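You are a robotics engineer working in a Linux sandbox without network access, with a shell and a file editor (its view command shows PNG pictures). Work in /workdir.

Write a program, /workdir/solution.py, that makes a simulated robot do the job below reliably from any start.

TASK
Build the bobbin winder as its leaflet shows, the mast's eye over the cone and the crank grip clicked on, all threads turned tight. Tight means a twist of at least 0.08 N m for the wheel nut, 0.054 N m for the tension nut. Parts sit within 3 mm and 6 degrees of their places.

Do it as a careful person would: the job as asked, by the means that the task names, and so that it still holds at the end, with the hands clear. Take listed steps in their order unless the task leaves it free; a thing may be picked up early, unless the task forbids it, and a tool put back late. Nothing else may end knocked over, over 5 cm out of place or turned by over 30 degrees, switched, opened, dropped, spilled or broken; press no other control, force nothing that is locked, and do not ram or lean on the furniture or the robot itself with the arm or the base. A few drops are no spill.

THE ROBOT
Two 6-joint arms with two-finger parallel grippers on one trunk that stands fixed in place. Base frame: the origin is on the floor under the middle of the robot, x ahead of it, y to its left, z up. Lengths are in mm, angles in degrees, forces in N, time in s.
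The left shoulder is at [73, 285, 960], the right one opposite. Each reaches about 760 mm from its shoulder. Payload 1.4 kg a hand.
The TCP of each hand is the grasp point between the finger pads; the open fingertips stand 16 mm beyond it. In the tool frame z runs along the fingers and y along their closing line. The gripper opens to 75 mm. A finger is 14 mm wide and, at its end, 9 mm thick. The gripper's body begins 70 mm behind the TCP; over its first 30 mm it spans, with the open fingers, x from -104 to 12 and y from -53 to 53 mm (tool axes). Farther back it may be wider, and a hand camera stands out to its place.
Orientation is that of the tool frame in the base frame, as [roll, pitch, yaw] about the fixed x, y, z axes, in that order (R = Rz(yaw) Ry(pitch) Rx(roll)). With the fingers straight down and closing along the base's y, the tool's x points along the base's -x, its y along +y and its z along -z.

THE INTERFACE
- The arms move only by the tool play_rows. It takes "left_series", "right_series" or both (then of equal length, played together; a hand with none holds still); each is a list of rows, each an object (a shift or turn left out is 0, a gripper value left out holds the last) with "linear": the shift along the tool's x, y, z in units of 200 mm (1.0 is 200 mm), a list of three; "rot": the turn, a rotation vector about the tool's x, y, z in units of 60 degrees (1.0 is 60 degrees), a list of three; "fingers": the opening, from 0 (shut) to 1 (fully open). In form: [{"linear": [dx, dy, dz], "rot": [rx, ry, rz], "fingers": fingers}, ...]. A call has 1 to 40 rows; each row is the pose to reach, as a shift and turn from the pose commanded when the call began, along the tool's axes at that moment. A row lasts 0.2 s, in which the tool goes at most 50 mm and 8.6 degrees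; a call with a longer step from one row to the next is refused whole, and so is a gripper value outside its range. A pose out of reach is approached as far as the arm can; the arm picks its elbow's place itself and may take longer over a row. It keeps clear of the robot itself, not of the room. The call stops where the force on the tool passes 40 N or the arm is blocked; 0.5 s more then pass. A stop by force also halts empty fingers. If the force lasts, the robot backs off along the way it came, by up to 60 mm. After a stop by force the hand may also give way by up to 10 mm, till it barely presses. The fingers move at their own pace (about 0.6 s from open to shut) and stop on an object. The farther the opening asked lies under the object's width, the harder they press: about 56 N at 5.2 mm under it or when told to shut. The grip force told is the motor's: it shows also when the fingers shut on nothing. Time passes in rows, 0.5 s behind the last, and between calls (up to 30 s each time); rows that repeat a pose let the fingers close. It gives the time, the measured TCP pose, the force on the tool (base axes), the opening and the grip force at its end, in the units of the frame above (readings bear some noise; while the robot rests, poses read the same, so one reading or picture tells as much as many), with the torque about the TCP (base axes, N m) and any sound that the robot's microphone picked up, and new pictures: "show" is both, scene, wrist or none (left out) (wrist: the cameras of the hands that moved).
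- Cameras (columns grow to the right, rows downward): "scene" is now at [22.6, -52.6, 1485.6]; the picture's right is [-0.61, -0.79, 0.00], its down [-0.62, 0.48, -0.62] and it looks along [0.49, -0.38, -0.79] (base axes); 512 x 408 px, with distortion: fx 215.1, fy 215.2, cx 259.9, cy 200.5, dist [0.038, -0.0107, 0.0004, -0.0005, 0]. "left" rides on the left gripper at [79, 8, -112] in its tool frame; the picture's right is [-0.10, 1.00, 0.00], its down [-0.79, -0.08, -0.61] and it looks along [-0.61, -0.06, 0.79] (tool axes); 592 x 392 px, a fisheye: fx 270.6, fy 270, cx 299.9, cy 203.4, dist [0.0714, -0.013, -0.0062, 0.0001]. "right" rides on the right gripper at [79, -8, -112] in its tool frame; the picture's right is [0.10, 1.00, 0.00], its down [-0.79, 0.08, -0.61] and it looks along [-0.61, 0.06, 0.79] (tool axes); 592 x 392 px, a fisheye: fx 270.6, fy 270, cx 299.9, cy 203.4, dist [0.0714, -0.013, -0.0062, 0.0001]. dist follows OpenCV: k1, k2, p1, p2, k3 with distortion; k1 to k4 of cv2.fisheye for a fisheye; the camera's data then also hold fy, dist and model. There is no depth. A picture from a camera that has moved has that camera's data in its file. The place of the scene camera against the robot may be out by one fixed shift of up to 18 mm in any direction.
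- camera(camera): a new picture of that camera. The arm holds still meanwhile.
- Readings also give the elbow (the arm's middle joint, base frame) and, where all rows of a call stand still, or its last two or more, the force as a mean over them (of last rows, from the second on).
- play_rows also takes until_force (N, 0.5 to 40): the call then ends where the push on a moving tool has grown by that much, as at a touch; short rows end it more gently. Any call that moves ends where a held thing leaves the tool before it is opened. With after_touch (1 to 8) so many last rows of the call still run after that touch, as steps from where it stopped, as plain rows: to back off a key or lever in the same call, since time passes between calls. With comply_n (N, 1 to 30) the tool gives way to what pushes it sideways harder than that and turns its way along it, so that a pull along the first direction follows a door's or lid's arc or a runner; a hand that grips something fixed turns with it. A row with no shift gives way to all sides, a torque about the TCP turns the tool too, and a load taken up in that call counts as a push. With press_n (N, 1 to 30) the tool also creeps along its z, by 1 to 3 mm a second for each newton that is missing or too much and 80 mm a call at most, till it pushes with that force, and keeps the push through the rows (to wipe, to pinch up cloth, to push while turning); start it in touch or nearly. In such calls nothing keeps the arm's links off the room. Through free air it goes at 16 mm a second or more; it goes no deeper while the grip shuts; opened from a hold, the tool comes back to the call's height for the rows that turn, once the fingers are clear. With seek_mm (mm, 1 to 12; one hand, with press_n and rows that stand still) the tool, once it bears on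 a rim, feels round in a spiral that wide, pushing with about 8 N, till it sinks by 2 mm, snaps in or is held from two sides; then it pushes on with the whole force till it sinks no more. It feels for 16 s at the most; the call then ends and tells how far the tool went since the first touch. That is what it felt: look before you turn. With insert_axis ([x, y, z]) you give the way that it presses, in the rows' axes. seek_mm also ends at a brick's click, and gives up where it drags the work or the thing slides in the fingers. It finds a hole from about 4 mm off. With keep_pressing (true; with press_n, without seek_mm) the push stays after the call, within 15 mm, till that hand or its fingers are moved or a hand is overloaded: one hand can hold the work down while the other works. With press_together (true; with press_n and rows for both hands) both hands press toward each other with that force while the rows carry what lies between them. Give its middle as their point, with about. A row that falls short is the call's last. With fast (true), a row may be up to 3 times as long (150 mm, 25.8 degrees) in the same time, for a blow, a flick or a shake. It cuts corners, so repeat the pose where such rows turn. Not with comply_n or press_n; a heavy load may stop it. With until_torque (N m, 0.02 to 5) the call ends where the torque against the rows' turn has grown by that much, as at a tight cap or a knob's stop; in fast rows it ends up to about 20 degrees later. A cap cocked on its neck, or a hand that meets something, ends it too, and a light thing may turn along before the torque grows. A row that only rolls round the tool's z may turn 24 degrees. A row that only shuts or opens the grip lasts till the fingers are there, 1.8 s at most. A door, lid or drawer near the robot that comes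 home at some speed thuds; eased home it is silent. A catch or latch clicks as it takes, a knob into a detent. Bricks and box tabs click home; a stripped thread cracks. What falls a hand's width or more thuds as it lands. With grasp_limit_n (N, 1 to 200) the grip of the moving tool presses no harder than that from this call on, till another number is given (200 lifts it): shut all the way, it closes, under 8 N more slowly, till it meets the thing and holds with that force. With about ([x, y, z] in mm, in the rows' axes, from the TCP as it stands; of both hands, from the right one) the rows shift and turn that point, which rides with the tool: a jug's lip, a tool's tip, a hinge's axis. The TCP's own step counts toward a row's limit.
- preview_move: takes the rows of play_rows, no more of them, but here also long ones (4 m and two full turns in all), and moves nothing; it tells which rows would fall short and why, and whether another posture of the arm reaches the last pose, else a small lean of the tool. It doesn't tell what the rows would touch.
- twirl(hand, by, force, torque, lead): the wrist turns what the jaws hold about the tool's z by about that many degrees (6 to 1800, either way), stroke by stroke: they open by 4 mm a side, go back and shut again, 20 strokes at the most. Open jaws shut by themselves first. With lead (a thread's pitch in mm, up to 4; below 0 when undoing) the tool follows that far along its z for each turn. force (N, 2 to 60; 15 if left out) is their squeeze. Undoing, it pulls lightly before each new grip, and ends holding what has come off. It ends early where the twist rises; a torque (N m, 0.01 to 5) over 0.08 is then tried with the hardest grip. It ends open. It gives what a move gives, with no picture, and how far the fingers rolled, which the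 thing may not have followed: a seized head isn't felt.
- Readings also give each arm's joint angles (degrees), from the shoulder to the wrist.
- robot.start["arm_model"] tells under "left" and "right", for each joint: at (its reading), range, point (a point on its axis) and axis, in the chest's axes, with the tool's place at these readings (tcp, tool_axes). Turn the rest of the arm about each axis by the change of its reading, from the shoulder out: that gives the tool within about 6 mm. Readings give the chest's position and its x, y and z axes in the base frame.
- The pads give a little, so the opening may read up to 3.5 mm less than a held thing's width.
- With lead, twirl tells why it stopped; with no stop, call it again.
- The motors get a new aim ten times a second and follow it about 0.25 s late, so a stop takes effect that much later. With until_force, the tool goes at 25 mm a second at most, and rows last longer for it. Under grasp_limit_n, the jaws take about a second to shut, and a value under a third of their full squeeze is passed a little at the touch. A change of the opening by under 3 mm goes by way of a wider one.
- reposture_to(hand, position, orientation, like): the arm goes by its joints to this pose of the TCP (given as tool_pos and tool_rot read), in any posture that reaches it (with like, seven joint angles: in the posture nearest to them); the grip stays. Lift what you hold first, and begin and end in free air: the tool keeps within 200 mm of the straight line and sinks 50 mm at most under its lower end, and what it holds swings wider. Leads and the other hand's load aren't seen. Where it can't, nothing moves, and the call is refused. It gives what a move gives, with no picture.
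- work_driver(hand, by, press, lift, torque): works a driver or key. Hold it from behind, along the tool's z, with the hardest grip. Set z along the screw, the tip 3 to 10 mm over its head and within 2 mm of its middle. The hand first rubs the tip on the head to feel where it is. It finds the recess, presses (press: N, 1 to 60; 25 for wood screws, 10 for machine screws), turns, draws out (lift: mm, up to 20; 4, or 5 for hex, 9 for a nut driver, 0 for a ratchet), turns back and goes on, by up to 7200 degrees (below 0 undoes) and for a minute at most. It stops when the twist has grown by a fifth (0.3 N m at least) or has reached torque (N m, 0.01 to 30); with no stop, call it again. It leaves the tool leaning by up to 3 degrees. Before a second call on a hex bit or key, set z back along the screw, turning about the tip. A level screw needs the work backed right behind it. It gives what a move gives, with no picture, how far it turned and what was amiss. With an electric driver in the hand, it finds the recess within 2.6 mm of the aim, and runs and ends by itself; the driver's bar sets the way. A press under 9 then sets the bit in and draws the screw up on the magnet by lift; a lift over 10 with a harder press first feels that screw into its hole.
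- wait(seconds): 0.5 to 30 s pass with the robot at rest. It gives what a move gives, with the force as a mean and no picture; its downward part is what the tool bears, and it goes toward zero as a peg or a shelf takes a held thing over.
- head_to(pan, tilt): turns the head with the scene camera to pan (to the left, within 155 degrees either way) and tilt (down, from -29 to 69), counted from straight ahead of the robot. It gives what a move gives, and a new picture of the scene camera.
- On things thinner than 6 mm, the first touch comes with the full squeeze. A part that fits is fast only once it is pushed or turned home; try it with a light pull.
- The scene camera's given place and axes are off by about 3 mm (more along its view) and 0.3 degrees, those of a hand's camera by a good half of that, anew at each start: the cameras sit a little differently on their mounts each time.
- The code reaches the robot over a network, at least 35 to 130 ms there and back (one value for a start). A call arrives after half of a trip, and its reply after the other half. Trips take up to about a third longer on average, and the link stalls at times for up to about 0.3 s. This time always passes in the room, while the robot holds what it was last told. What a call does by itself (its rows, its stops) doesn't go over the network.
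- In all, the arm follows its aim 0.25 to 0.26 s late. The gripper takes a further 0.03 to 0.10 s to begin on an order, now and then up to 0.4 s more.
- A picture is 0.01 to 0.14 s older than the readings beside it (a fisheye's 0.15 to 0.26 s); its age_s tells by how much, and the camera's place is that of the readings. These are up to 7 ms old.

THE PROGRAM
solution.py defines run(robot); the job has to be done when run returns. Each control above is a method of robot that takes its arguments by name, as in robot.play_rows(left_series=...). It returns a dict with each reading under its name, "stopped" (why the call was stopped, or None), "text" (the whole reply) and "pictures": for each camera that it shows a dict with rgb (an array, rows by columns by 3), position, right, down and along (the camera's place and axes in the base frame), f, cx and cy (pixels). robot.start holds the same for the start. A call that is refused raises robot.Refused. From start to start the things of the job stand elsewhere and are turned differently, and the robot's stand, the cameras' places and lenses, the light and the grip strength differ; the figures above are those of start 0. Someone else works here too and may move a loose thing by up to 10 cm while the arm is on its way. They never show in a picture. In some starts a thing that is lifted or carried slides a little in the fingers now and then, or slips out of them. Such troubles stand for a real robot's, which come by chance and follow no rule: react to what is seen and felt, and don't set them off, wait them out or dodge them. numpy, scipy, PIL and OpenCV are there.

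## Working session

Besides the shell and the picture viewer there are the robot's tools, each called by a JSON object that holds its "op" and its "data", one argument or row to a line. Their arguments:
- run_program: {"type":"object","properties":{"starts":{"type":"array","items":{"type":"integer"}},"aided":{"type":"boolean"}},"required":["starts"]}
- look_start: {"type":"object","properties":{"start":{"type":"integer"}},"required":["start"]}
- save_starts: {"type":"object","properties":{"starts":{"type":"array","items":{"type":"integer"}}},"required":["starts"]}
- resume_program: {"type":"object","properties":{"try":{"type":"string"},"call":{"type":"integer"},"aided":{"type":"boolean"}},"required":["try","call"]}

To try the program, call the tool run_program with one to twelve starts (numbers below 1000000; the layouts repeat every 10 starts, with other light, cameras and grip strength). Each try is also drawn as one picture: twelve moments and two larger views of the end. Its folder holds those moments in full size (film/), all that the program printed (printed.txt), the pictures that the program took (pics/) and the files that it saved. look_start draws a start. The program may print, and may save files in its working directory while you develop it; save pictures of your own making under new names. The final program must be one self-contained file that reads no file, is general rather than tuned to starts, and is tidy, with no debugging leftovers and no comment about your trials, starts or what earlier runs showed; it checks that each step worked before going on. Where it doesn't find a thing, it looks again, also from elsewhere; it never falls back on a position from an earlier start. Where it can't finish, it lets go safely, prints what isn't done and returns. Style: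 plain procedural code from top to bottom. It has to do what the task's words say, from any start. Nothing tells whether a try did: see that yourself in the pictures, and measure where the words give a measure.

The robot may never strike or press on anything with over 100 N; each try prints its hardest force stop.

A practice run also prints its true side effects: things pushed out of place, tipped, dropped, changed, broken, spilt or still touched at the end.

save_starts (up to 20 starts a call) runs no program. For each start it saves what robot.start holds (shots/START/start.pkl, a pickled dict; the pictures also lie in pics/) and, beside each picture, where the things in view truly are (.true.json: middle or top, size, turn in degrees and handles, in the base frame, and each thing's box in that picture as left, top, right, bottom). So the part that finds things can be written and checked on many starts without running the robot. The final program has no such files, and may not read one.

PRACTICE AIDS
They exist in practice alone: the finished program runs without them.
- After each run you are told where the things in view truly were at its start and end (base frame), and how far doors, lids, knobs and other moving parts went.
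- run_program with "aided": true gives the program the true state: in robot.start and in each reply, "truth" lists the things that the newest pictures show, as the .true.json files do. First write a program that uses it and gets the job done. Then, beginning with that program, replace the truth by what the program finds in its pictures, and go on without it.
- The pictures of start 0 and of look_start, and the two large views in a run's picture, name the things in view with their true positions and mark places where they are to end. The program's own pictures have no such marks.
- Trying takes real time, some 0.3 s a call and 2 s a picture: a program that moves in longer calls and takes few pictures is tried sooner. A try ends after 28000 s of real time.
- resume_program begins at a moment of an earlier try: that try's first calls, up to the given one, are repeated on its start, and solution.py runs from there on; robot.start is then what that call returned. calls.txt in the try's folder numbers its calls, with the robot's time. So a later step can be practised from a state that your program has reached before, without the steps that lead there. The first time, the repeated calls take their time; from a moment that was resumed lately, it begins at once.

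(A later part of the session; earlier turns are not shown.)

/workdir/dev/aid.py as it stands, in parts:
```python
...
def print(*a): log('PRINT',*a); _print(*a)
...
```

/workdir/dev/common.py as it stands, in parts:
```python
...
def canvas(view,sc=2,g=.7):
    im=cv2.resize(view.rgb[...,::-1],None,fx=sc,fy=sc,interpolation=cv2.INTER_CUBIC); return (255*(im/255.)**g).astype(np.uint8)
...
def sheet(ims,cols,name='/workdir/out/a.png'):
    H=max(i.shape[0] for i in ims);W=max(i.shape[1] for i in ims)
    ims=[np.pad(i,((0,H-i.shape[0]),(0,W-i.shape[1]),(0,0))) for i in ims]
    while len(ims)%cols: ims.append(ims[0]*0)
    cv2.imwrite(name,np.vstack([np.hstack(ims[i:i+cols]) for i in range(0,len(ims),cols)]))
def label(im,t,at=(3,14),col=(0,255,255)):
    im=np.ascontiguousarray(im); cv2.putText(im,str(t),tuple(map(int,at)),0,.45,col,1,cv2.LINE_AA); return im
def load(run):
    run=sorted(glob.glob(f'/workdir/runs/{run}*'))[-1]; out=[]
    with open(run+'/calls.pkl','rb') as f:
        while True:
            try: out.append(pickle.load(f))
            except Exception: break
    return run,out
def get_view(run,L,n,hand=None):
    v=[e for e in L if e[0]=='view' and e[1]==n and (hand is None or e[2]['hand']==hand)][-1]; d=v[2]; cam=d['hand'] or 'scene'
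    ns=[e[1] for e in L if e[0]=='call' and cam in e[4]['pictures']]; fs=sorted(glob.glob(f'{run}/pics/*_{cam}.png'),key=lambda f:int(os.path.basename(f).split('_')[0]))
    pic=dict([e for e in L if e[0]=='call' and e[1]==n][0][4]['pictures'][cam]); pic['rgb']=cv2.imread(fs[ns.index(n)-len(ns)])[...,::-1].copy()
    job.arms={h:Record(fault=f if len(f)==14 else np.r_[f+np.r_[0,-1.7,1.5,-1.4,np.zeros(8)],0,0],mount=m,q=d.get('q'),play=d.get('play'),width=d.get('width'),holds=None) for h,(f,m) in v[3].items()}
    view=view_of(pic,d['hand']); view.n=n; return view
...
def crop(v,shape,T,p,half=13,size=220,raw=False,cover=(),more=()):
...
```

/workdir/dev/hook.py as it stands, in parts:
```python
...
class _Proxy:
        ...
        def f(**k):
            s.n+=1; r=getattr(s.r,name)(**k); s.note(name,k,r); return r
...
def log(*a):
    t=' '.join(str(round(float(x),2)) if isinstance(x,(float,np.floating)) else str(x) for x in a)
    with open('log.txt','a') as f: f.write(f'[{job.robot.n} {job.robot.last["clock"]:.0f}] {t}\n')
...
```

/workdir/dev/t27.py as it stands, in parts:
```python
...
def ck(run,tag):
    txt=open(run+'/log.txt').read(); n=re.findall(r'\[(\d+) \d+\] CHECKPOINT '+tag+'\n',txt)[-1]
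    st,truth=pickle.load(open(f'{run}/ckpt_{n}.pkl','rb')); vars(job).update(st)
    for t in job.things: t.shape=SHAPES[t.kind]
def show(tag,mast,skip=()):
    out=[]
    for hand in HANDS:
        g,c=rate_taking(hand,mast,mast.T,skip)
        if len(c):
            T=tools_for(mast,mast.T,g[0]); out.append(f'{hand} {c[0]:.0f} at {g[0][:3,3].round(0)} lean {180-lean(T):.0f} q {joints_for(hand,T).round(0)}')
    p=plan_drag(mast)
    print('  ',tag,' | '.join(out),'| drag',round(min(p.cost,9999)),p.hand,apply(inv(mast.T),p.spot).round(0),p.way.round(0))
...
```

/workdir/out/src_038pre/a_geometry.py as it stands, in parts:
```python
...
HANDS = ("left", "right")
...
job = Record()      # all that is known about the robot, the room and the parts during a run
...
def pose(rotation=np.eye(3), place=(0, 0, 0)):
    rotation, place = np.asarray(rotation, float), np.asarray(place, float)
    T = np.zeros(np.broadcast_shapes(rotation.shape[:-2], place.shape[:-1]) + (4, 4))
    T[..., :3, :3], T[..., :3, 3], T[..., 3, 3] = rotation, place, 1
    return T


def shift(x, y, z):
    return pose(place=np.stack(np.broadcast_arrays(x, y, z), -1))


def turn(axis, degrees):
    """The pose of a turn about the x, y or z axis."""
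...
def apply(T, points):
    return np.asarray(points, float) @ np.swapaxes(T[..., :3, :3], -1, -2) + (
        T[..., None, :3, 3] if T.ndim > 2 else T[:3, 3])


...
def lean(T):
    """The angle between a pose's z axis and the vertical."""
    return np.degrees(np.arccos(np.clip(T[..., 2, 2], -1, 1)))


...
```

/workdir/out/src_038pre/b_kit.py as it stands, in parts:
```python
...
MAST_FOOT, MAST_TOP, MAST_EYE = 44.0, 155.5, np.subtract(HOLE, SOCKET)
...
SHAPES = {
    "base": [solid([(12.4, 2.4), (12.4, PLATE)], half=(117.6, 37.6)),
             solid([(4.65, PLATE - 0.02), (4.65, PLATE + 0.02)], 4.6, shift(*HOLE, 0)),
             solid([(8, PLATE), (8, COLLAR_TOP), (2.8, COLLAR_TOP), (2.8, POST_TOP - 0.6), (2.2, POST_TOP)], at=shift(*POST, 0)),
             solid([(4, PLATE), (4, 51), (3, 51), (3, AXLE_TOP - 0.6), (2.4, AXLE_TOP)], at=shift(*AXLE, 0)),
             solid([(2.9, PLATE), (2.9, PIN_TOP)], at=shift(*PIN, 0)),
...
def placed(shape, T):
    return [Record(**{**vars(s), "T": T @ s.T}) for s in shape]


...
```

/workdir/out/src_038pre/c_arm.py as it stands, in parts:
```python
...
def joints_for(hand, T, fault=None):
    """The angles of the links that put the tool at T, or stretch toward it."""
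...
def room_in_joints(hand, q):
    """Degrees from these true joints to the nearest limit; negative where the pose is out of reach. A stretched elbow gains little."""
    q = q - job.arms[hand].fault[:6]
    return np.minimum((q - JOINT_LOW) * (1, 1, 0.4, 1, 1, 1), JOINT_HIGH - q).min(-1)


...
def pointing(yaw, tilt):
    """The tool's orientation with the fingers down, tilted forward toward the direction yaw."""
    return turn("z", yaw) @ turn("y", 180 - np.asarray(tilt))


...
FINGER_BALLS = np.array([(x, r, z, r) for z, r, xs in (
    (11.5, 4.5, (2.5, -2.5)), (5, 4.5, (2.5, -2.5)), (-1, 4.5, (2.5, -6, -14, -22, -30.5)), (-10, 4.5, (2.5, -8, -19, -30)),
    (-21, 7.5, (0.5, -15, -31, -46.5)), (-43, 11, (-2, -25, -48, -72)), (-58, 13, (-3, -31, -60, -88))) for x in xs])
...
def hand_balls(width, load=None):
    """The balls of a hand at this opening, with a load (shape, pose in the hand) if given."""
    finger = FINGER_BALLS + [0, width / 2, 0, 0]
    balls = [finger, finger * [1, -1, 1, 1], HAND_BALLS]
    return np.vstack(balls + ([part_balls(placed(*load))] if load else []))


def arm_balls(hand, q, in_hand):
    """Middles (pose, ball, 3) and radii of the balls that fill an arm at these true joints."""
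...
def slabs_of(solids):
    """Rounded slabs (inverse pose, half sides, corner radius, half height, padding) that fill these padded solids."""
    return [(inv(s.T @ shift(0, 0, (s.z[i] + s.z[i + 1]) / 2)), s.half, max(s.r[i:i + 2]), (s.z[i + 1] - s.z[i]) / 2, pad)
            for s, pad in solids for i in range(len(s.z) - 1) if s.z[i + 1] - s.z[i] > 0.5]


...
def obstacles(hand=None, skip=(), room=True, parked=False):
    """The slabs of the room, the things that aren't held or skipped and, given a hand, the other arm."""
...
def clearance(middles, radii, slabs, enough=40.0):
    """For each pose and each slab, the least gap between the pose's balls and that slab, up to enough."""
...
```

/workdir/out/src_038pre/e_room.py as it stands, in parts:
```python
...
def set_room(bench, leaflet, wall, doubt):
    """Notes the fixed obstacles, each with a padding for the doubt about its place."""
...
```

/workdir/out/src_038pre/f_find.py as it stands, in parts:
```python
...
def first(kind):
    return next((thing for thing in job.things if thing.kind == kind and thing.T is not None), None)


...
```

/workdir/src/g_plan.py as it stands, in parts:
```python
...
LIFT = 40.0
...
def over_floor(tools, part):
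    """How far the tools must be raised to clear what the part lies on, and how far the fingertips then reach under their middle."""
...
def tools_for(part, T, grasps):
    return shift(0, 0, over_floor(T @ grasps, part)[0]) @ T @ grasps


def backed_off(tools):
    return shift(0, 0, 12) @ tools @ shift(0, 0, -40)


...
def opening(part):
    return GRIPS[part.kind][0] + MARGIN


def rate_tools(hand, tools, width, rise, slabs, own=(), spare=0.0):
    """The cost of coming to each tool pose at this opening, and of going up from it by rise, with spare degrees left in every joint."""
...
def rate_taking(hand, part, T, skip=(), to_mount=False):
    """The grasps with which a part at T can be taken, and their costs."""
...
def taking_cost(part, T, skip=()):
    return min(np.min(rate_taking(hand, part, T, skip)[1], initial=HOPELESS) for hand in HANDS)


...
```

```bash
cd /workdir; sed -i 's/    for t in job.things: t.shape=SHAPES\[t.kind\]/    job.unknown=[]\n    for t in job.things: t.shape=SHAPES[t.kind]/' dev/t27.py; cat > dev/t28.py <<'E'
__name__='x'; exec(open('/workdir/dev/t27.py').read())
for r in sys.argv[1:]:
    run=sorted(glob.glob(f'/workdir/runs/{r}*'))[-1]; print(r)
    ck(run,'survey'); job.attempt=0; set_room(job.bench,job.leaflet,job.wall,7.0); mast=first('mast'); rod=first('rod')
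    show('survey',mast); show('no rod',mast,[rod]); show('no rod, block',mast,[rod,first('block')])
    set_room(job.bench,job.leaflet,job.wall,3.0); show('doubt 3',mast);  show('no rod',mast,[rod]); set_room(job.bench,job.leaflet,job.wall,7.0)
    print('   rod cost',taking_cost(rod,rod.T),'without mast',taking_cost(rod,rod.T,[mast]),'leaflet x of eye',apply(inv(job.leaflet)@mast.T,[(0,0,0),(0,0,MAST_TOP),(*MAST_EYE,MAST_TOP)]).round(0).tolist(),'wall gap',(apply(inv(job.bench)@mast.T,[(0,0,0),(0,0,MAST_TOP)])[:,1]+job.wall).round(0))
E
python dev/t28.py 038_start175 035_start155 038_start199 037_start179 035_start159
```

```text
038_start175
   survey left 148 at [-64. -48. 155.] lean 47 q [-19.  75.  43.  17.  11.  10.] | drag 82 left [-55. -39. 155.] [-61.  51.   0.]
   no rod left 40 at [-64. -48. 156.] lean 48 q [-17.  73.  47.  13.   6.  18.] | drag 82 left [-55. -39. 155.] [-61.  51.   0.]
   no rod, block left 39 at [-64. -48. 156.] lean 48 q [-17.  73.  47.  13.   6.  18.] | drag 82 left [-55. -39. 155.] [-61.  51.   0.]
   doubt 3 left 148 at [-64. -48. 155.] lean 47 q [-19.  75.  43.  17.  11.  10.] | drag 726 left [-55. -39. 155.] [14. 79.  0.]
   no rod left 40 at [-64. -48. 156.] lean 48 q [-17.  73.  47.  13.   6.  18.] | drag 726 left [-55. -39. 155.] [14. 79.  0.]
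   rod cost 2.7380411569913807 without mast 2.7380411569913807 leaflet x of eye [[-121.0, -315.0, 3.0], [-1.0, -217.0, -1.0], [-39.0, -168.0, 24.0]] wall gap [ 16. 119.]
035_start155
   survey left 141 at [-64. -48. 155.] lean 49 q [-19.  72.  49.  11.  12.  11.] | drag 1483 left [-55. -39. 155.] [40. 69.  0.]
   no rod left 44 at [-64. -48. 156.] lean 50 q [-18.  70.  53.   8.   7.  19.] | drag 1483 left [-55. -39. 155.] [40. 69.  0.]
   no rod, block left 42 at [-64. -48. 156.] lean 50 q [-18.  70.  53.   8.   7.  19.] | drag 1483 left [-55. -39. 155.] [40. 69.  0.]
   doubt 3 left 141 at [-64. -48. 155.] lean 49 q [-19.  72.  49.  11.  12.  11.] | drag 701 left [-55. -39. 155.] [40. 69.  0.]
   no rod left 44 at [-64. -48. 156.] lean 50 q [-18.  70.  53.   8.   7.  19.] | drag 701 left [-55. -39. 155.] [40. 69.  0.]
   rod cost 2.7400096326289183 without mast 2.7400096326289183 leaflet x of eye [[-122.0, -315.0, 6.0], [-3.0, -215.0, 1.0], [-42.0, -167.0, 25.0]] wall gap [ 21. 125.]
038_start199
   survey left 89 at [-61. -48. 161.] lean 39 q [-30.  72.  44.  25.   4. -76.] | right 40 at [-66. -44. 155.] lean 65 q [ 24.  68.  66. -16.  21.  28.] | drag 32 left [-55. -39. 156.] [61. 51.  0.]
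   no rod left 24 at [-40. -34. 162.] lean 46 q [-22.  70.  52.  16. -21. -82.] | right 18 at [-47. -32. 155.] lean 60 q [26. 75. 50. -2. 18. 29.] | drag 32 left [-55. -39. 156.] [61. 51.  0.]
   no rod, block left 21 at [-40. -34. 162.] lean 46 q [-22.  70.  52.  16. -21. -82.] | right 18 at [-47. -32. 155.] lean 60 q [26. 75. 50. -2. 18. 29.] | drag 32 left [-55. -39. 156.] [61. 51.  0.]
   doubt 3 left 89 at [-61. -48. 161.] lean 39 q [-30.  72.  44.  25.   4. -76.] | right 40 at [-66. -44. 155.] lean 65 q [ 24.  68.  66. -16.  21.  28.] | drag 32 left [-55. -39. 156.] [61. 51.  0.]
   no rod left 23 at [-40. -34. 162.] lean 46 q [-22.  70.  52.  16. -21. -82.] | right 18 at [-47. -32. 155.] lean 60 q [26. 75. 50. -2. 18. 29.] | drag 32 left [-55. -39. 156.] [61. 51.  0.]
   rod cost 2.704363993559998 without mast 2.704363993559998 leaflet x of eye [[-75.0, -295.0, 7.0], [-63.0, -140.0, 13.0], [-118.0, -137.0, 51.0]] wall gap [ 33. 189.]
037_start179
   survey left 190 at [-43. -35. 161.] lean 39 q [-17.  78.  38.  26.  -8.  91.] | right 219 at [-66. -44. 151.] lean 71 q [ 19.  78.  54. -12.  51.  77.] | drag 138 left [-55. -39. 155.] [61. 51.  0.]
   no rod left 67 at [-61. -48. 161.] lean 39 q [-19.  73.  47.  22.  -7.  92.] | right 28 at [-65. -44. 156.] lean 59 q [ 25.  73.  51.  -3.  11. -13.] | drag 138 left [-55. -39. 155.] [61. 51.  0.]
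   no rod, block left 26 at [-19. -17. 161.] lean 47 q [-24.  77.  46.  10.  -2. -77.] | right 28 at [-65. -44. 156.] lean 59 q [ 25.  73.  51.  -3.  11. -13.] | drag 138 left [-55. -39. 155.] [61. 51.  0.]
   doubt 3 left 190 at [-43. -35. 161.] lean 39 q [-17.  78.  38.  26.  -8.  91.] | right 217 at [-66. -44. 151.] lean 71 q [ 19.  78.  54. -12.  51.  77.] | drag 138 left [-55. -39. 155.] [61. 51.  0.]
   no rod left 67 at [-61. -48. 161.] lean 39 q [-19.  73.  47.  22.  -7.  92.] | right 28 at [-65. -44. 156.] lean 59 q [ 25.  73.  51.  -3.  11. -13.] | drag 138 left [-55. -39. 155.] [61. 51.  0.]
   rod cost 2.68559251932326 without mast 2.68559251932326 leaflet x of eye [[-69.0, -300.0, 5.0], [-51.0, -146.0, 4.0], [-105.0, -139.0, 43.0]] wall gap [ 29. 183.]
035_start159
   survey left 110 at [-19. -18. 161.] lean 41 q [-17.  83.  32.  24.  -5.  88.] | right 191 at [-65. -46. 159.] lean 54 q [  28.   69.   67.   -8.  -14. -105.] | drag 51 left [-55. -39. 155.] [40. 69.  0.]
   no rod left 69 at [-60. -47. 161.] lean 43 q [-17.  74.  48.  18. -14.  88.] | right 37 at [-64. -44. 156.] lean 60 q [27. 70. 60. -9. 10. 35.] | drag 51 left [-55. -39. 155.] [40. 69.  0.]
   no rod, block left 27 at [-18. -17. 162.] lean 50 q [-24.  75.  54.   1.  -4. -80.] | right 33 at [-46. -33. 156.] lean 55 q [28. 82. 34. 10.  8. 26.] | drag 51 left [-55. -39. 155.] [40. 69.  0.]
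   doubt 3 left 110 at [-19. -18. 161.] lean 41 q [-17.  83.  32.  24.  -5.  88.] | right 191 at [-65. -46. 159.] lean 54 q [  28.   69.   67.   -8.  -14. -105.] | drag 51 left [-55. -39. 155.] [40. 69.  0.]
   no rod left 69 at [-60. -47. 161.] lean 43 q [-17.  74.  48.  18. -14.  88.] | right 37 at [-64. -44. 156.] lean 60 q [27. 70. 60. -9. 10. 35.] | drag 51 left [-55. -39. 155.] [40. 69.  0.]
   rod cost 2.7060144418859244 without mast 2.7060144418859244 leaflet x of eye [[-71.0, -303.0, 7.0], [-53.0, -149.0, 6.0], [-110.0, -142.0, 40.0]] wall gap [ 26. 180.]
```

```bash
cd /workdir; python - <<'E'
exec(open('/workdir/dev/common.py').read())
run,L=load('038_start175')
for e in L:
    if e[0]=='call' and 819<=e[1]<=831:
        t=[t for t in e[4].get('truth',[]) if t['name']=='thread mast']
        print(e[1],e[2],e[4].get('clock'),e[4].get('left_tool_pos'),e[4].get('left_wrist_force'),e[4].get('left_grip_width'),t and (t[0]['centre'],t[0]['yaw'],t[0]['tilt']))
ims=[]
for r,ns in (('038_start175',(821,825)),('035_start155',(984,988)),('031_start125',(732,736))):
  run,L=load(r); allv=[e[1] for e in L if e[0]=='view']
  for n in ns:
    n=min(allv,key=lambda m:abs(m-n))
    v=get_view(run,L,n); f=[e for e in L if e[0]=='fit' and e[1]==n and isinstance(e[2],str) and e[2]=='mast'][-1]; v.T=f[7]
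    for raw in (1,0): ims.append(label(crop(v,SHAPES['mast'],f[4],(*MAST_EYE,MAST_TOP),36,380,raw,f[8]),f'{r} {n} {f[5]:.2f}'))
sheet(ims,4)
E
```

```text
819 reposture_to 1795.0 [607.3, 202.4, 953.0] [1.1, 0.5, -0.3] 74.5 ([716.0, 6.0, 759.0], -5.0, 92)
820 play_rows 1798.3 [658.7, 93.4, 823.2] [3.3, -1.5, 0.2] 17.4 ([716.0, 6.0, 759.0], -5.0, 92)
821 camera None None None None ([716.0, 6.0, 759.0], -5.0, 92)
822 play_rows 1802.1 [690.9, 87.0, 792.6] [-4.9, 0.6, 1.9] 17.3 ([716.0, 6.0, 758.0], -9.0, 92)
823 play_rows 1804.6 [684.2, 88.3, 783.7] [0.5, -0.2, -0.5] 17.7 ([716.0, 6.0, 758.0], -9.0, 92)
824 play_rows 1807.2 [685.4, 88.4, 784.1] [-4.3, 1.3, 1.0] 17.7 ([716.0, 6.0, 758.0], -9.0, 92)
825 camera None None None None ([716.0, 6.0, 758.0], -9.0, 92)
826 play_rows 1809.9 [685.8, 86.8, 786.0] [0.8, 0.1, 0.5] 17.7 ([715.0, 6.0, 757.0], -9.0, 92)
827 play_rows 1813.4 [683.2, 89.5, 776.7] [-0.9, -0.3, 1.6] 17.7 ([712.0, 7.0, 748.0], -10.0, 92)
828 play_rows 1814.4 [683.9, 88.3, 777.8] [0.5, -0.6, 0.4] 17.7 ([712.0, 7.0, 748.0], -10.0, 92)
829 play_rows 1815.7 [685.3, 87.3, 781.1] [1.2, -0.7, -0.2] 0.0 ([712.0, 7.0, 748.0], -10.0, 92)
830 play_rows 1816.8 [685.1, 86.9, 780.9] [0.0, -0.6, -0.3] 0.0 ([712.0, 7.0, 748.0], -10.0, 92)
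831 play_rows 1818.0 [685.1, 86.8, 780.9] [-0.8, -0.1, -0.9] 14.0 ([712.0, 7.0, 748.0], -10.0, 92)
```

View /workdir/out/a.png

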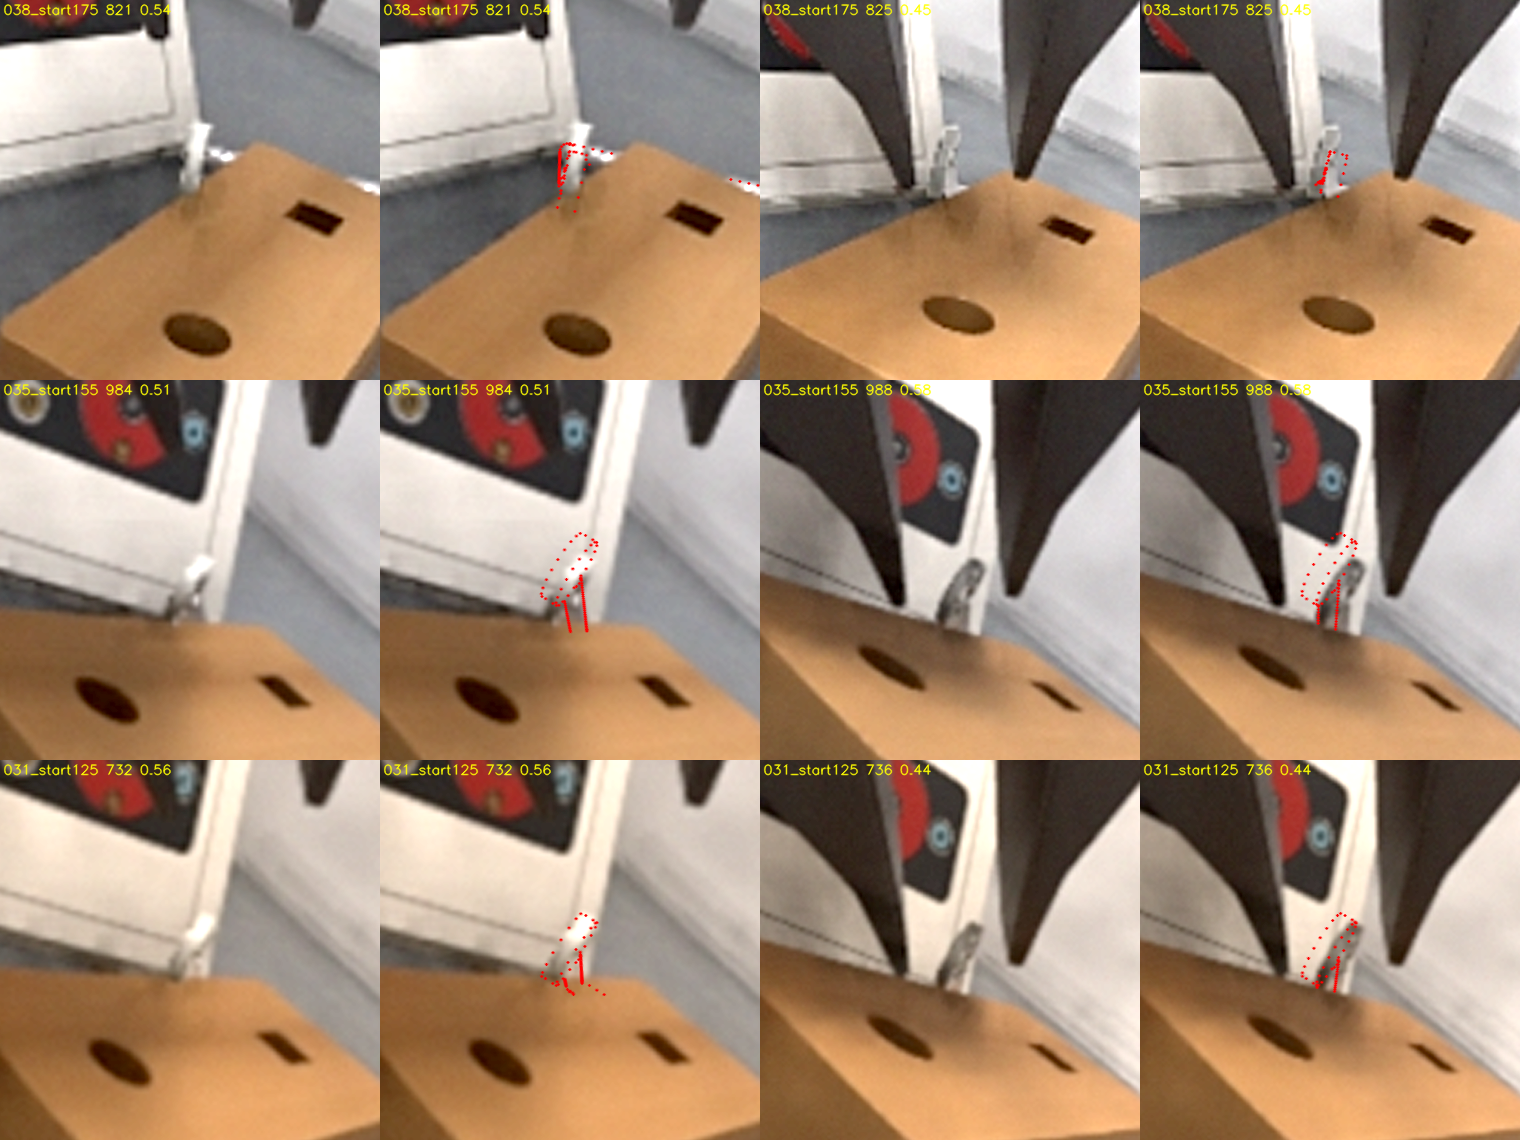

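```bash
cd /workdir; cat > dev/t29.py <<'E'
__name__='x'; exec(open('/workdir/dev/t27.py').read())
run,L=load('038_start175')
def mpose(n): return [e for e in L if e[0]=='fit' and e[1]<=n and isinstance(e[2],str) and e[2]=='mast'][-1][4]
def breakdown(hand,part,G,skip=()):
    T=tools_for(part,part.T,G); rise=LIFT; width=opening(part)
    ways=np.array([shift(0,0,4)@T,T@shift(0,0,-18),backed_off(T),shift(0,0,20)@T,shift(0,0,40)@T]); q=joints_for(hand,ways); m,r=arm_balls(hand,q,hand_balls(width)); c=2*len(FINGER_BALLS)
    out=[]
    for name,sl in [(t.kind,slabs_of([(s,0) for s in placed(t.shape,t.T)])) for t in job.things if t is not part and t.T is not None and not any(t is s for s in skip)]+[(f'room{i}',slabs_of([s])) for i,s in enumerate(job.room)]:
        a,b=clearance(m[:,:c],r[:c],sl).min(),clearance(m[:,c:],r[c:],sl).min()
        if min(a,b)<12: out.append(f'{name} {a:.0f}/{b:.0f}')
    return ' '.join(out)+f' room {room_in_joints(hand,q).min():.0f} bite {over_floor(part.T@G,part)[1]:.1f}'
def show2(tag,mast,skip=()):
    for hand in HANDS:
        g,c=rate_taking(hand,mast,mast.T,skip)
        if len(c):
            T=tools_for(mast,mast.T,g[0]); print('  ',tag,f'{hand} {c[0]:.0f} at {g[0][:3,3].round(0)} lean {180-lean(T):.0f} q {joints_for(hand,T).round(0)}',breakdown(hand,mast,g[0],skip))
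HOPELESS=1500.
for name,T in (('leaning',mpose(818)),('flat',mpose(884))):
  print(name,'foot',T[:3,3].round(0),'bend',apply(T,(0,0,MAST_TOP)).round(0),'eye',apply(T,(*MAST_EYE,MAST_TOP)).round(0))
  for tag in ('survey','crank grip','cone'):
    ck(run,tag); job.attempt=0; set_room(job.bench,job.leaflet,job.wall,7.0); mast=first('mast'); mast.T=T; rod=first('rod'); block=first('block')
    show2(tag,mast)
    if tag!='cone': show2(tag+' no rod',mast,[rod])
    block.T=shift(-2000,0,0)@block.T; show2(tag+' no rod/block',mast,[rod,block])
E
python dev/t29.py
```

```text
leaning foot [748.  84. 747.] bend [760. -71. 740.] eye [698. -77. 764.]
   survey left 109 at [-66. -44. 153.] lean 60 q [-31.  86.  35.  -0.  14.  77.]  room 3 bite 3.3
   survey right 27 at [-67. -43. 155.] lean 49 q [ 24.  77.  39.  17. -17.  -4.]  room 4 bite 9.3
   survey no rod left 109 at [-66. -44. 153.] lean 60 q [-31.  86.  35.  -0.  14.  77.]  room 3 bite 3.3
   survey no rod right 27 at [-67. -43. 155.] lean 49 q [ 24.  77.  39.  17. -17.  -4.]  room 4 bite 9.3
   survey no rod/block left 109 at [-66. -44. 153.] lean 60 q [-31.  86.  35.  -0.  14.  77.]  room 3 bite 3.3
   survey no rod/block right 27 at [-67. -43. 155.] lean 49 q [ 24.  77.  39.  17. -17.  -4.]  room 4 bite 9.3
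   crank grip left 109 at [-66. -42. 150.] lean 54 q [ -32.   87.   33.    7.  -10. -102.] bobbin 9/40 room 2 bite 2.2
   crank grip right 22 at [-67. -43. 155.] lean 54 q [ 24.  73.  53.   3. -17.  -2.] room0 20/10 room 9 bite 9.2
   crank grip no rod left 109 at [-66. -42. 150.] lean 54 q [ -32.   87.   33.    7.  -10. -102.] bobbin 9/40 room 2 bite 2.2
   crank grip no rod right 22 at [-67. -43. 155.] lean 54 q [ 24.  73.  53.   3. -17.  -2.] room0 20/10 room 9 bite 9.2
   crank grip no rod/block left 109 at [-66. -42. 150.] lean 54 q [ -32.   87.   33.    7.  -10. -102.] bobbin 9/40 room 2 bite 2.2
   crank grip no rod/block right 22 at [-67. -43. 155.] lean 54 q [ 24.  73.  53.   3. -17.  -2.] room0 20/10 room 9 bite 9.2
   cone left 106 at [-66. -43. 150.] lean 55 q [ -33.   87.   33.    5.   -4. -101.]  room 2 bite 2.5
   cone right 22 at [-67. -43. 155.] lean 54 q [ 24.  73.  53.   3. -17.  -2.] room0 20/10 room 9 bite 9.2
   cone no rod/block left 106 at [-66. -43. 150.] lean 55 q [ -33.   87.   33.    5.   -4. -101.]  room 2 bite 2.5
   cone no rod/block right 22 at [-67. -43. 155.] lean 54 q [ 24.  73.  53.   3. -17.  -2.] room0 20/10 room 9 bite 9.2
flat foot [768. 104. 743.] bend [744. -50. 743.] eye [810. -60. 744.]
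```

```bash
cd /workdir; python - <<'E'
s=open('dev/t29.py').read()
s=s.replace("return [e for e in L if e[0]=='fit' and e[1]<=n and isinstance(e[2],str) and e[2]=='mast'][-1][4]","return max([e for e in L if e[0]=='fit' and n-8<=e[1]<=n and isinstance(e[2],str) and e[2]=='mast' and e[4][1,3]<0],key=lambda e:e[5])[4]")
open('dev/t29.py','w').write(s)
E
python dev/t29.py
```

```text
leaning foot [755. -53. 745.] bend [762. 102. 743.] eye [699. 105. 766.]
   survey left 123 at [-64. -48. 155.] lean 50 q [-20.  71.  52.  10.  13.  11.] base 40/7 block 6/40 rod 6/13 room 8 bite 5.4
   survey no rod left 45 at [-64. -48. 156.] lean 50 q [-18.  69.  56.   6.   8.  19.] base 40/8 block 5/40 room 10 bite 4.4
   survey no rod/block left 52 at [-63. -49. 157.] lean 42 q [-15.  77.  36.  25.  -2.  27.]  room 1 bite 8.4
   survey no rod/block right 160 at [-63. -45. 148.] lean 71 q [ 30.  92.  34. -14.  25.  87.] base 14/7 room0 13/11 room 3 bite 0.9
   crank grip left 281 at [-64. -48. 156.] lean 51 q [-16.  68.  60.   2.   4.  28.] base 40/10 wheel 40/2 block 3/40 rod -4/11 crank grip 40/11 room 12 bite 3.4
   crank grip no rod left 101 at [-64. -48. 156.] lean 51 q [-16.  68.  60.   2.   4.  28.] base 40/10 wheel 40/2 block 3/40 crank grip 40/11 room 12 bite 3.4
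   crank grip no rod/block left 52 at [-63. -49. 157.] lean 42 q [-15.  77.  36.  25.  -2.  27.]  room 1 bite 8.4
   crank grip no rod/block right 160 at [-63. -45. 148.] lean 71 q [ 30.  92.  34. -14.  25.  87.] base 14/7 room0 13/11 room 3 bite 0.9
   cone left 334 at [-64. -48. 156.] lean 51 q [-16.  68.  60.   2.   4.  28.] base 40/10 wheel 40/2 block 3/40 bobbin 40/-1 tyre 40/5 spindle 40/3 room 12 bite 3.4
   cone no rod/block left 86 at [-64. -47. 157.] lean 55 q [-13.  67.  68.  -9.  -4.  45.] base 33/11 wheel 40/12 bobbin 40/6 tyre 40/11 spindle 40/10 room5 9/8 room 16 bite 6.1
   cone no rod/block right 167 at [-62. -44. 148.] lean 72 q [ 29.  94.  29. -12.  31.  87.] base 20/11 bobbin 10/25 room0 13/9 room4 40/11 room 1 bite 1.0
flat foot [747. -55. 746.] bend [766.  99. 742.] eye [699. 107. 746.]
   survey no rod/block left 670 at [-62. -49. 154.] lean 48 q [-21.  77.  43.  15.  17.   2.] base 40/-5 room0 6/15 room 5 bite 2.9
```

```bash
cd /workdir; grep -E "DRAG" runs/038_start175/log.txt; python - <<'E'
exec(open('/workdir/dev/common.py').read())
run,L=load('038_start175')
import re
ds=[int(x) for x in re.findall(r'\[(\d+) \d+\]  DRAG mast',open(run+'/log.txt').read())]
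ims=[]
for d in ds:
  for e in L:
    if e[0]=='call' and d+2<=e[1]<=d+9 and e[2]!='reposture_to':
        t=[t for t in e[4].get('truth',[]) if t['name']=='thread mast']
        print(e[1],e[2],e[4].get('clock'),e[4].get('left_tool_pos'),e[4].get('left_wrist_force'),e[4].get('left_grip_width'),t and (t[0]['centre'],t[0]['yaw'],t[0]['tilt']))
  n=min(e[1] for e in L if e[0]=='view' and e[1]>d)
  v=get_view(run,L,n); f=[e for e in L if e[0]=='fit' and e[1]==n and isinstance(e[2],str) and e[2]=='mast'][-1]; v.T=f[7]
  print('eye',apply(f[3],(*MAST_EYE,MAST_TOP)),apply(f[4],(*MAST_EYE,MAST_TOP)),f[5])
  im=canvas(v,1); ims.append(im[::-1,::-1][:380,100:480])
  for raw in (1,0): ims.append(label(crop(v,SHAPES['mast'],f[4],(*MAST_EYE,MAST_TOP),56,380,raw,f[8]),f'{n} {f[5]:.2f}'))
sheet(ims,3)
E
```

```text
[341 786]  DRAG tyre right 2 [-80.   0.   0.] lean 55 from [701. -38. 740.] spot [ 0. -0.  9.]
[498 1139]  DRAG bobbin right 8 [-80.   0.   0.] lean 40 from [644. -92. 740.] spot [ 0.  0. 12.]
[844 1835]  DRAG mast left 98 [-61.  51.   0.] lean 40 from [747. -53. 744.] spot [-54. -39. 155.]
[899 1979]  DRAG mast left 162 [-61.  51.   0.] lean 40 from [749. -55. 744.] spot [-55. -39. 155.]
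[1001 2240]  DRAG mast left 110 [-14.  79.   0.] lean 50 from [751. -49. 748.] spot [-55. -39. 155.]
846 play_rows 1854.5 [670.6, 86.7, 807.4] [0.8, 0.4, 0.4] 0.0 ([712.0, 7.0, 748.0], -10.0, 92)
847 camera None None None None ([712.0, 7.0, 748.0], -10.0, 92)
848 play_rows 1859.2 [692.9, 87.9, 770.4] [-1.0, 0.3, 3.7] 0.0 ([713.0, 7.0, 748.0], -10.0, 92)
849 play_rows 1864.1 [627.9, 133.8, 758.8] [2.1, -2.5, 1.8] 0.0 ([711.0, 5.0, 748.0], -8.0, 92)
850 play_rows 1865.2 [628.2, 133.6, 759.5] [1.2, -0.2, 0.3] 0.0 ([711.0, 5.0, 748.0], -8.0, 92)
851 play_rows 1867.1 [602.8, 132.0, 800.1] [0.6, 0.1, 0.5] 0.0 ([711.0, 5.0, 748.0], -8.0, 92)
853 play_rows 1872.3 [613.7, 87.1, 879.4] [3.2, -0.5, 0.4] 74.7 ([711.0, 5.0, 748.0], -8.0, 92)
eye [704.92 110.71 744.92] [699.6  111.36 745.31] 0.7094118103408246
901 play_rows 2002.3 [666.9, 84.1, 805.6] [-0.8, 0.6, 0.4] 0.0 ([711.0, 5.0, 748.0], -8.0, 92)
902 camera None None None None ([711.0, 5.0, 748.0], -8.0, 92)
903 play_rows 2007.1 [693.7, 83.9, 770.7] [-0.1, 0.7, 3.7] 0.0 ([714.0, 4.0, 748.0], -9.0, 92)
904 play_rows 2012.0 [628.3, 130.7, 758.7] [2.2, -1.2, 1.4] 0.0 ([713.0, 6.0, 748.0], -6.0, 92)
905 play_rows 2013.0 [628.9, 128.7, 759.5] [-1.0, -0.7, -0.7] 0.0 ([713.0, 6.0, 748.0], -6.0, 92)
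906 play_rows 2014.9 [603.0, 127.8, 799.1] [0.3, -0.1, -1.0] 0.0 ([713.0, 6.0, 748.0], -6.0, 92)
908 play_rows 2020.6 [587.4, 135.5, 925.2] [1.3, -0.6, 1.0] 74.9 ([713.0, 6.0, 748.0], -6.0, 92)
eye [704.14 108.19 745.59] [700.93 108.82 743.67] 0.7237297461478928
1003 play_rows 2252.5 [233.0, 293.5, 1010.9] [-0.7, 0.5, 0.0] 74.9 ([713.0, 6.0, 748.0], -6.0, 92)
1005 play_rows 2258.7 [661.1, 87.0, 820.8] [0.1, 0.9, 0.2] 0.0 ([713.0, 6.0, 748.0], -6.0, 92)
1006 camera None None None None ([713.0, 6.0, 748.0], -6.0, 92)
1007 play_rows 2263.4 [688.1, 87.5, 773.2] [0.3, 0.0, 4.0] 0.0 ([713.0, 6.0, 748.0], -6.0, 92)
1008 play_rows 2268.3 [667.8, 141.4, 760.9] [-0.1, -4.1, 2.5] 0.0 ([700.0, 12.0, 748.0], -17.0, 92)
1009 play_rows 2269.3 [667.7, 139.0, 761.9] [-0.9, 0.1, 0.6] 0.0 ([700.0, 12.0, 748.0], -17.0, 92)
1010 play_rows 2271.2 [637.7, 146.5, 798.5] [0.9, -1.4, -0.3] 0.0 ([700.0, 12.0, 748.0], -17.0, 92)
eye [701.68 112.09 760.36] [702.63 117.12 757.96] 0.48825995236259395
```

View /workdir/out/a.png

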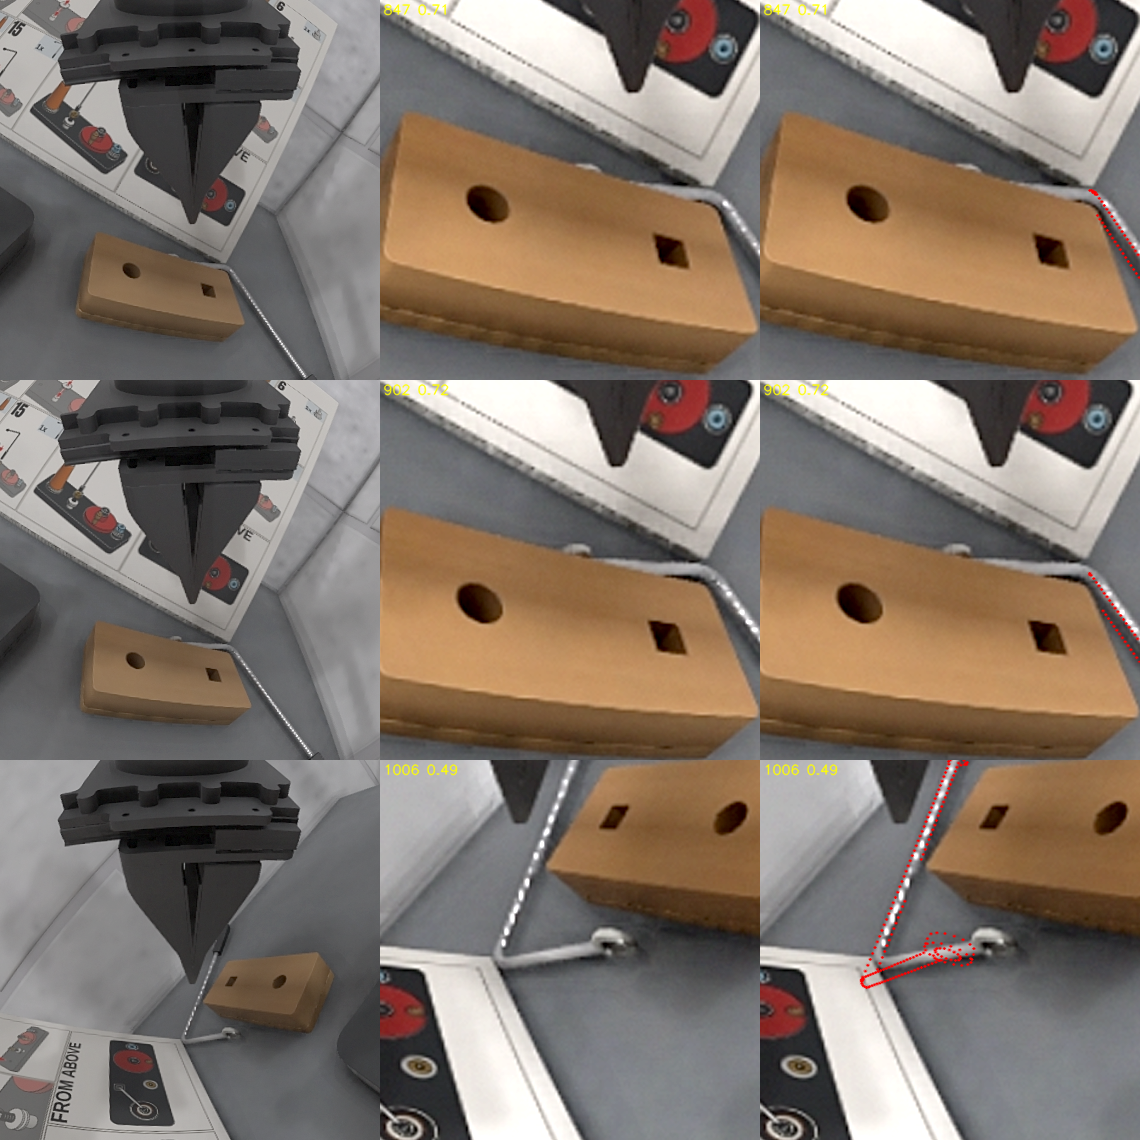

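```bash
cd /workdir; RAW=1 SC=0.85 COLS=3 python dev/pics.py 038_start171:380,386,389,400,416,506; cat > dev/t30.py <<'E'
__name__='x'; exec(open('/workdir/dev/t27.py').read())
run,L=load('038_start171'); ck(run,'tyre'); job.attempt=1; set_room(job.bench,job.leaflet,job.wall,6.0)
b=first('bobbin'); f=max([e for e in L if e[0]=='fit' and 383<=e[1]<=403 and isinstance(e[2],str) and e[2]=='bobbin'],key=lambda e:e[5]); b.T=f[4]; print(b.T[:3,3],f[5])
res=[]
spot=apply(b.T,(0,0,12))
yaw,tilt,roll=(a.ravel() for a in np.meshgrid(range(0,360,10),[0,15,30,40,45,50,55,60],range(-180,180,15)))
for hand in HANDS:
    turns=pointing(yaw,tilt)@turn('z',roll); corners=apply(turns,[(x,y,16) for x in (7,-7) for y in (5,-5)]); w=np.exp(corners[...,2:].min(1,keepdims=True)-corners[...,2:])
    tools=pose(place=spot-(w*corners).sum(1)/w.sum(1))@turns; c=rate_tools(hand,tools,0,10,obstacles(hand,[b],parked=True))
    for k in np.argsort(c)[:6]: print(hand,round(min(c[k],1e5)),yaw[k],tilt[k],roll[k],joints_for(hand,tools[k]).round(0))
HOPELESS=1e5
for hand in HANDS:
    g,c=rate_taking(hand,b,b.T); print(hand,c[:3])
E
python dev/t30.py; sed -n '/^def viewpoints/,/^def survey_room/p' src/e_room.py
```

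```text
[145.51 265.56 740.81] 0.8214287362177488
left 193 180 60 90 [  2.  52. 124.  64.   2.  89.]
left 199 180 60 -90 [-18.  53. 121.  66. -16. -81.]
left 212 190 60 -90 [-12.  53. 122.  65. -19. -79.]
left 214 170 60 90 [ -4.  53. 123.  65.   5.  87.]
left 261 200 60 -90 [ -5.  52. 123.  63. -22. -77.]
left 268 160 60 90 [-11.  53. 122.  66.   8.  85.]
right 1215 140 60 60 [66. 79. 43. 32. 57. -1.]
right 1269 150 50 -180 [ 65.  86.  33.  55.  50. -98.]
right 1663 140 45 135 [ 67.  79.  42.  43.  43. -68.]
right 1709 140 40 135 [ 68.  79.  38.  48.  38. -68.]
right 1720 140 60 75 [ 66.  82.  37.  35.  57. -14.]
right 1723 140 45 120 [ 67.  81.  37.  46.  43. -53.]
left [1643.4  2359.57 3412.36]
right [3287.04 3458.67 4121.57]
def viewpoints(hand, target, distances, parked=True, aside=60):
    """Free tool poses from which the hand's camera shows the target above the fingers."""
    distance, tilt, yaw = (a.ravel() for a in np.meshgrid(distances, range(-30, 50, 10), range(-aside, aside + 1, 15)))
    middle = apply(job.arms[hand].mount, unit(np.array([0, -0.38, 1])) * distance[:, None])
    tools = shift(*target) @ pointing(heading(target - shoulder(hand)) + yaw, tilt) @ pose(place=-middle)
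    tools = tools[gaps_at(hand, tools, 75, obstacles(hand, parked=parked), load_of(hand)).min(-1) > 25]
    return tools[sight_gaps((tools @ mount(hand))[:, :3, 3], target, slabs_of(TRUNK)) > 0] if len(tools) else tools


def rate_views(hand, target, distance, before, skip, steepness):
    """Viewpoints and their costs: best from this distance, this steeply, and not as in the pictures before."""
    tools = viewpoints(hand, target, distance * np.array([1, 1.2, 1.5, 1.9]))
    if not len(tools):
        return tools, np.zeros(0)
    eyes = (tools @ mount(hand))[:, :3, 3]
    away = unit(eyes - target)
    cost = norm(eyes - target, axis=1) / distance + 1.2 * abs(steepness - away[:, 2]) + (joints_for(hand, tools)[:, 5] / 130) ** 2
    cost += np.maximum(10 - sight_gaps(eyes, target, obstacles(skip=skip, room=False)), 0) / 8
    for view in before:
        cost += np.maximum(0.7 - norm(away - unit(view.T[:3, 3] - target), axis=1), 0) * 2
    return tools, cost + job.rng.uniform(0, 0.15 * job.attempt, len(cost))


def look_at(target, distance, hands=HANDS, before=(), skip=(), steepness=1.0):
    """A picture of the target from the hand that sees it best."""
    options = [(cost + 0.15 * is_parked(hand), hand, T) for hand in hands
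               for T, cost in zip(*rate_views(hand, target, distance, before, skip, steepness))]
    if not options:
        raise OutOfSight("no hand can look at that place")
    _, hand, T = min(options, key=lambda option: option[0])
    travel(hand, T, None if job.arms[hand].holds else 75)
    return look(hand)


def scan_bench():
    """Pictures that cover the bench between the leaflet, the wall and the other kit."""
    targets = [apply(job.bench, (x, y, 10)) for y, xs in zip(np.linspace(30, 110 - job.wall, 3), [(-130, -320), (-320, -130), (-70, -300)])
               for x in xs]
    return [look_at(target, 270) for target in targets]


def others(thing, near, reach=260):
    """The solids of the other things round a place."""
    return [s for t in job.things if t is not thing and t.T is not None and norm(where(t)[:2, 3] - near[:2]) < reach
            for s in placed(t.shape, where(t))]


def sight_base(view, search=0.0, keep=True):
    """Fits the base in a picture, widening the search as needed, and keeps a good fit for the calibration."""
    base, cover = job.base, others(job.base, job.base.T[:3, 3])
    found = fit(view, base.shape, base.T, (0.6, 0.6, 0.6, 3, 3, 2), 0, cover)
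    if search > 0 or found.score < 0.55 and found.count > 70:
        guesses = ([np.eye(4)] if not search else turn("z", np.arange(-24, 25, 3)) if search > 60 else
                   [turn("z", a) @ shift(0, 0, z) for a in (-6, -3, 0, 3, 6) for z in (-12, 0, 12)])
        again = fit(view, base.shape, base.T, (3, 3, 4, 30, 30, 12), search or 8, cover if search < 60 else (), guesses)
        found = again if again.score > found.score + 0.02 else found
    found.good = found.score > 0.5 and found.count > 70
    if found.good and keep:
        remember(found, base)
    return found


def where(thing):
    for hand, arm in job.arms.items():
        if arm.holds is thing:
            return tool(hand) @ thing.in_hand
    return thing.T


def calibrate_arm(hand):
    """Looks at the base from several sides; gives the pictures."""
    spots, views, been = viewpoints(hand, job.base.T[:3, 3], (230, 300, 380, 470)), [], []
    if not len(spots):
        return views
    distance = norm(spots[:, :3, 3] - job.base.T[:3, 3], axis=1)
    distance, joints = distance + job.rng.uniform(0, 60 * job.attempt, len(spots)), joints_for(hand, spots)
    been.append(np.argmin(abs(distance - 220) + 3 * abs(joints[:, 5]) + abs(lean(spots) - 170)))
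    for _ in range(5):
        been.append(np.argmax(norm(joints[:, None] - joints[been], axis=2).min(1) - 0.15 * distance))
    for spot in spots[been[:1] + sorted(been[1:], key=lambda i: joints[i, 5])]:
        travel(hand, spot, 75)
        view = look(hand)
        fingers = fit_fingers(view)
        if fingers.score > 0.45:
            remember(fingers)
        known = sum(s.hand == hand and s.site is job.base for s in job.sightings)
        if not any(s.site for s in job.sightings):
            job.base.T = max((job.base.T @ turn("z", a) for a in (0, 180)),
                             key=lambda T: fit(view, job.base.shape, T, (3, 3, 4, 30, 30, 10), 45).score)
        sight_base(view, 45 if known < 2 else 20)
        calibrate()
        views.append(view)
    return views


def new_thing(kind, T=None):
    thing = Record(kind=kind, shape=SHAPES[kind], T=T, doubt=None, seat=None, unseen=False, done=False, turning=None, missed=[])
    job.things.append(thing)
    return thing


def wake(robot):
    """Takes over the robot's start readings and draws both arms back."""
    vars(job).clear()
    vars(job).update(robot=robot, things=[], sightings=[], heard=[], room=TRUNK, unknown=[], attempt=0, rng=np.random.default_rng(0), arms={
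        hand: Record(q=None, aim=None, play=0.0, fault=USUAL_FAULT, holds=None) for hand in HANDS})
    note_readings(robot.start)
    for hand, arm in job.arms.items():
        arm.mount = inv(arm.aim) @ camera_pose(robot.start["pictures"][hand])
    for hand in HANDS:
        take_over(hand)
    for hand in HANDS:
        slide(hand, parking(hand), 25)


def survey_room():
```

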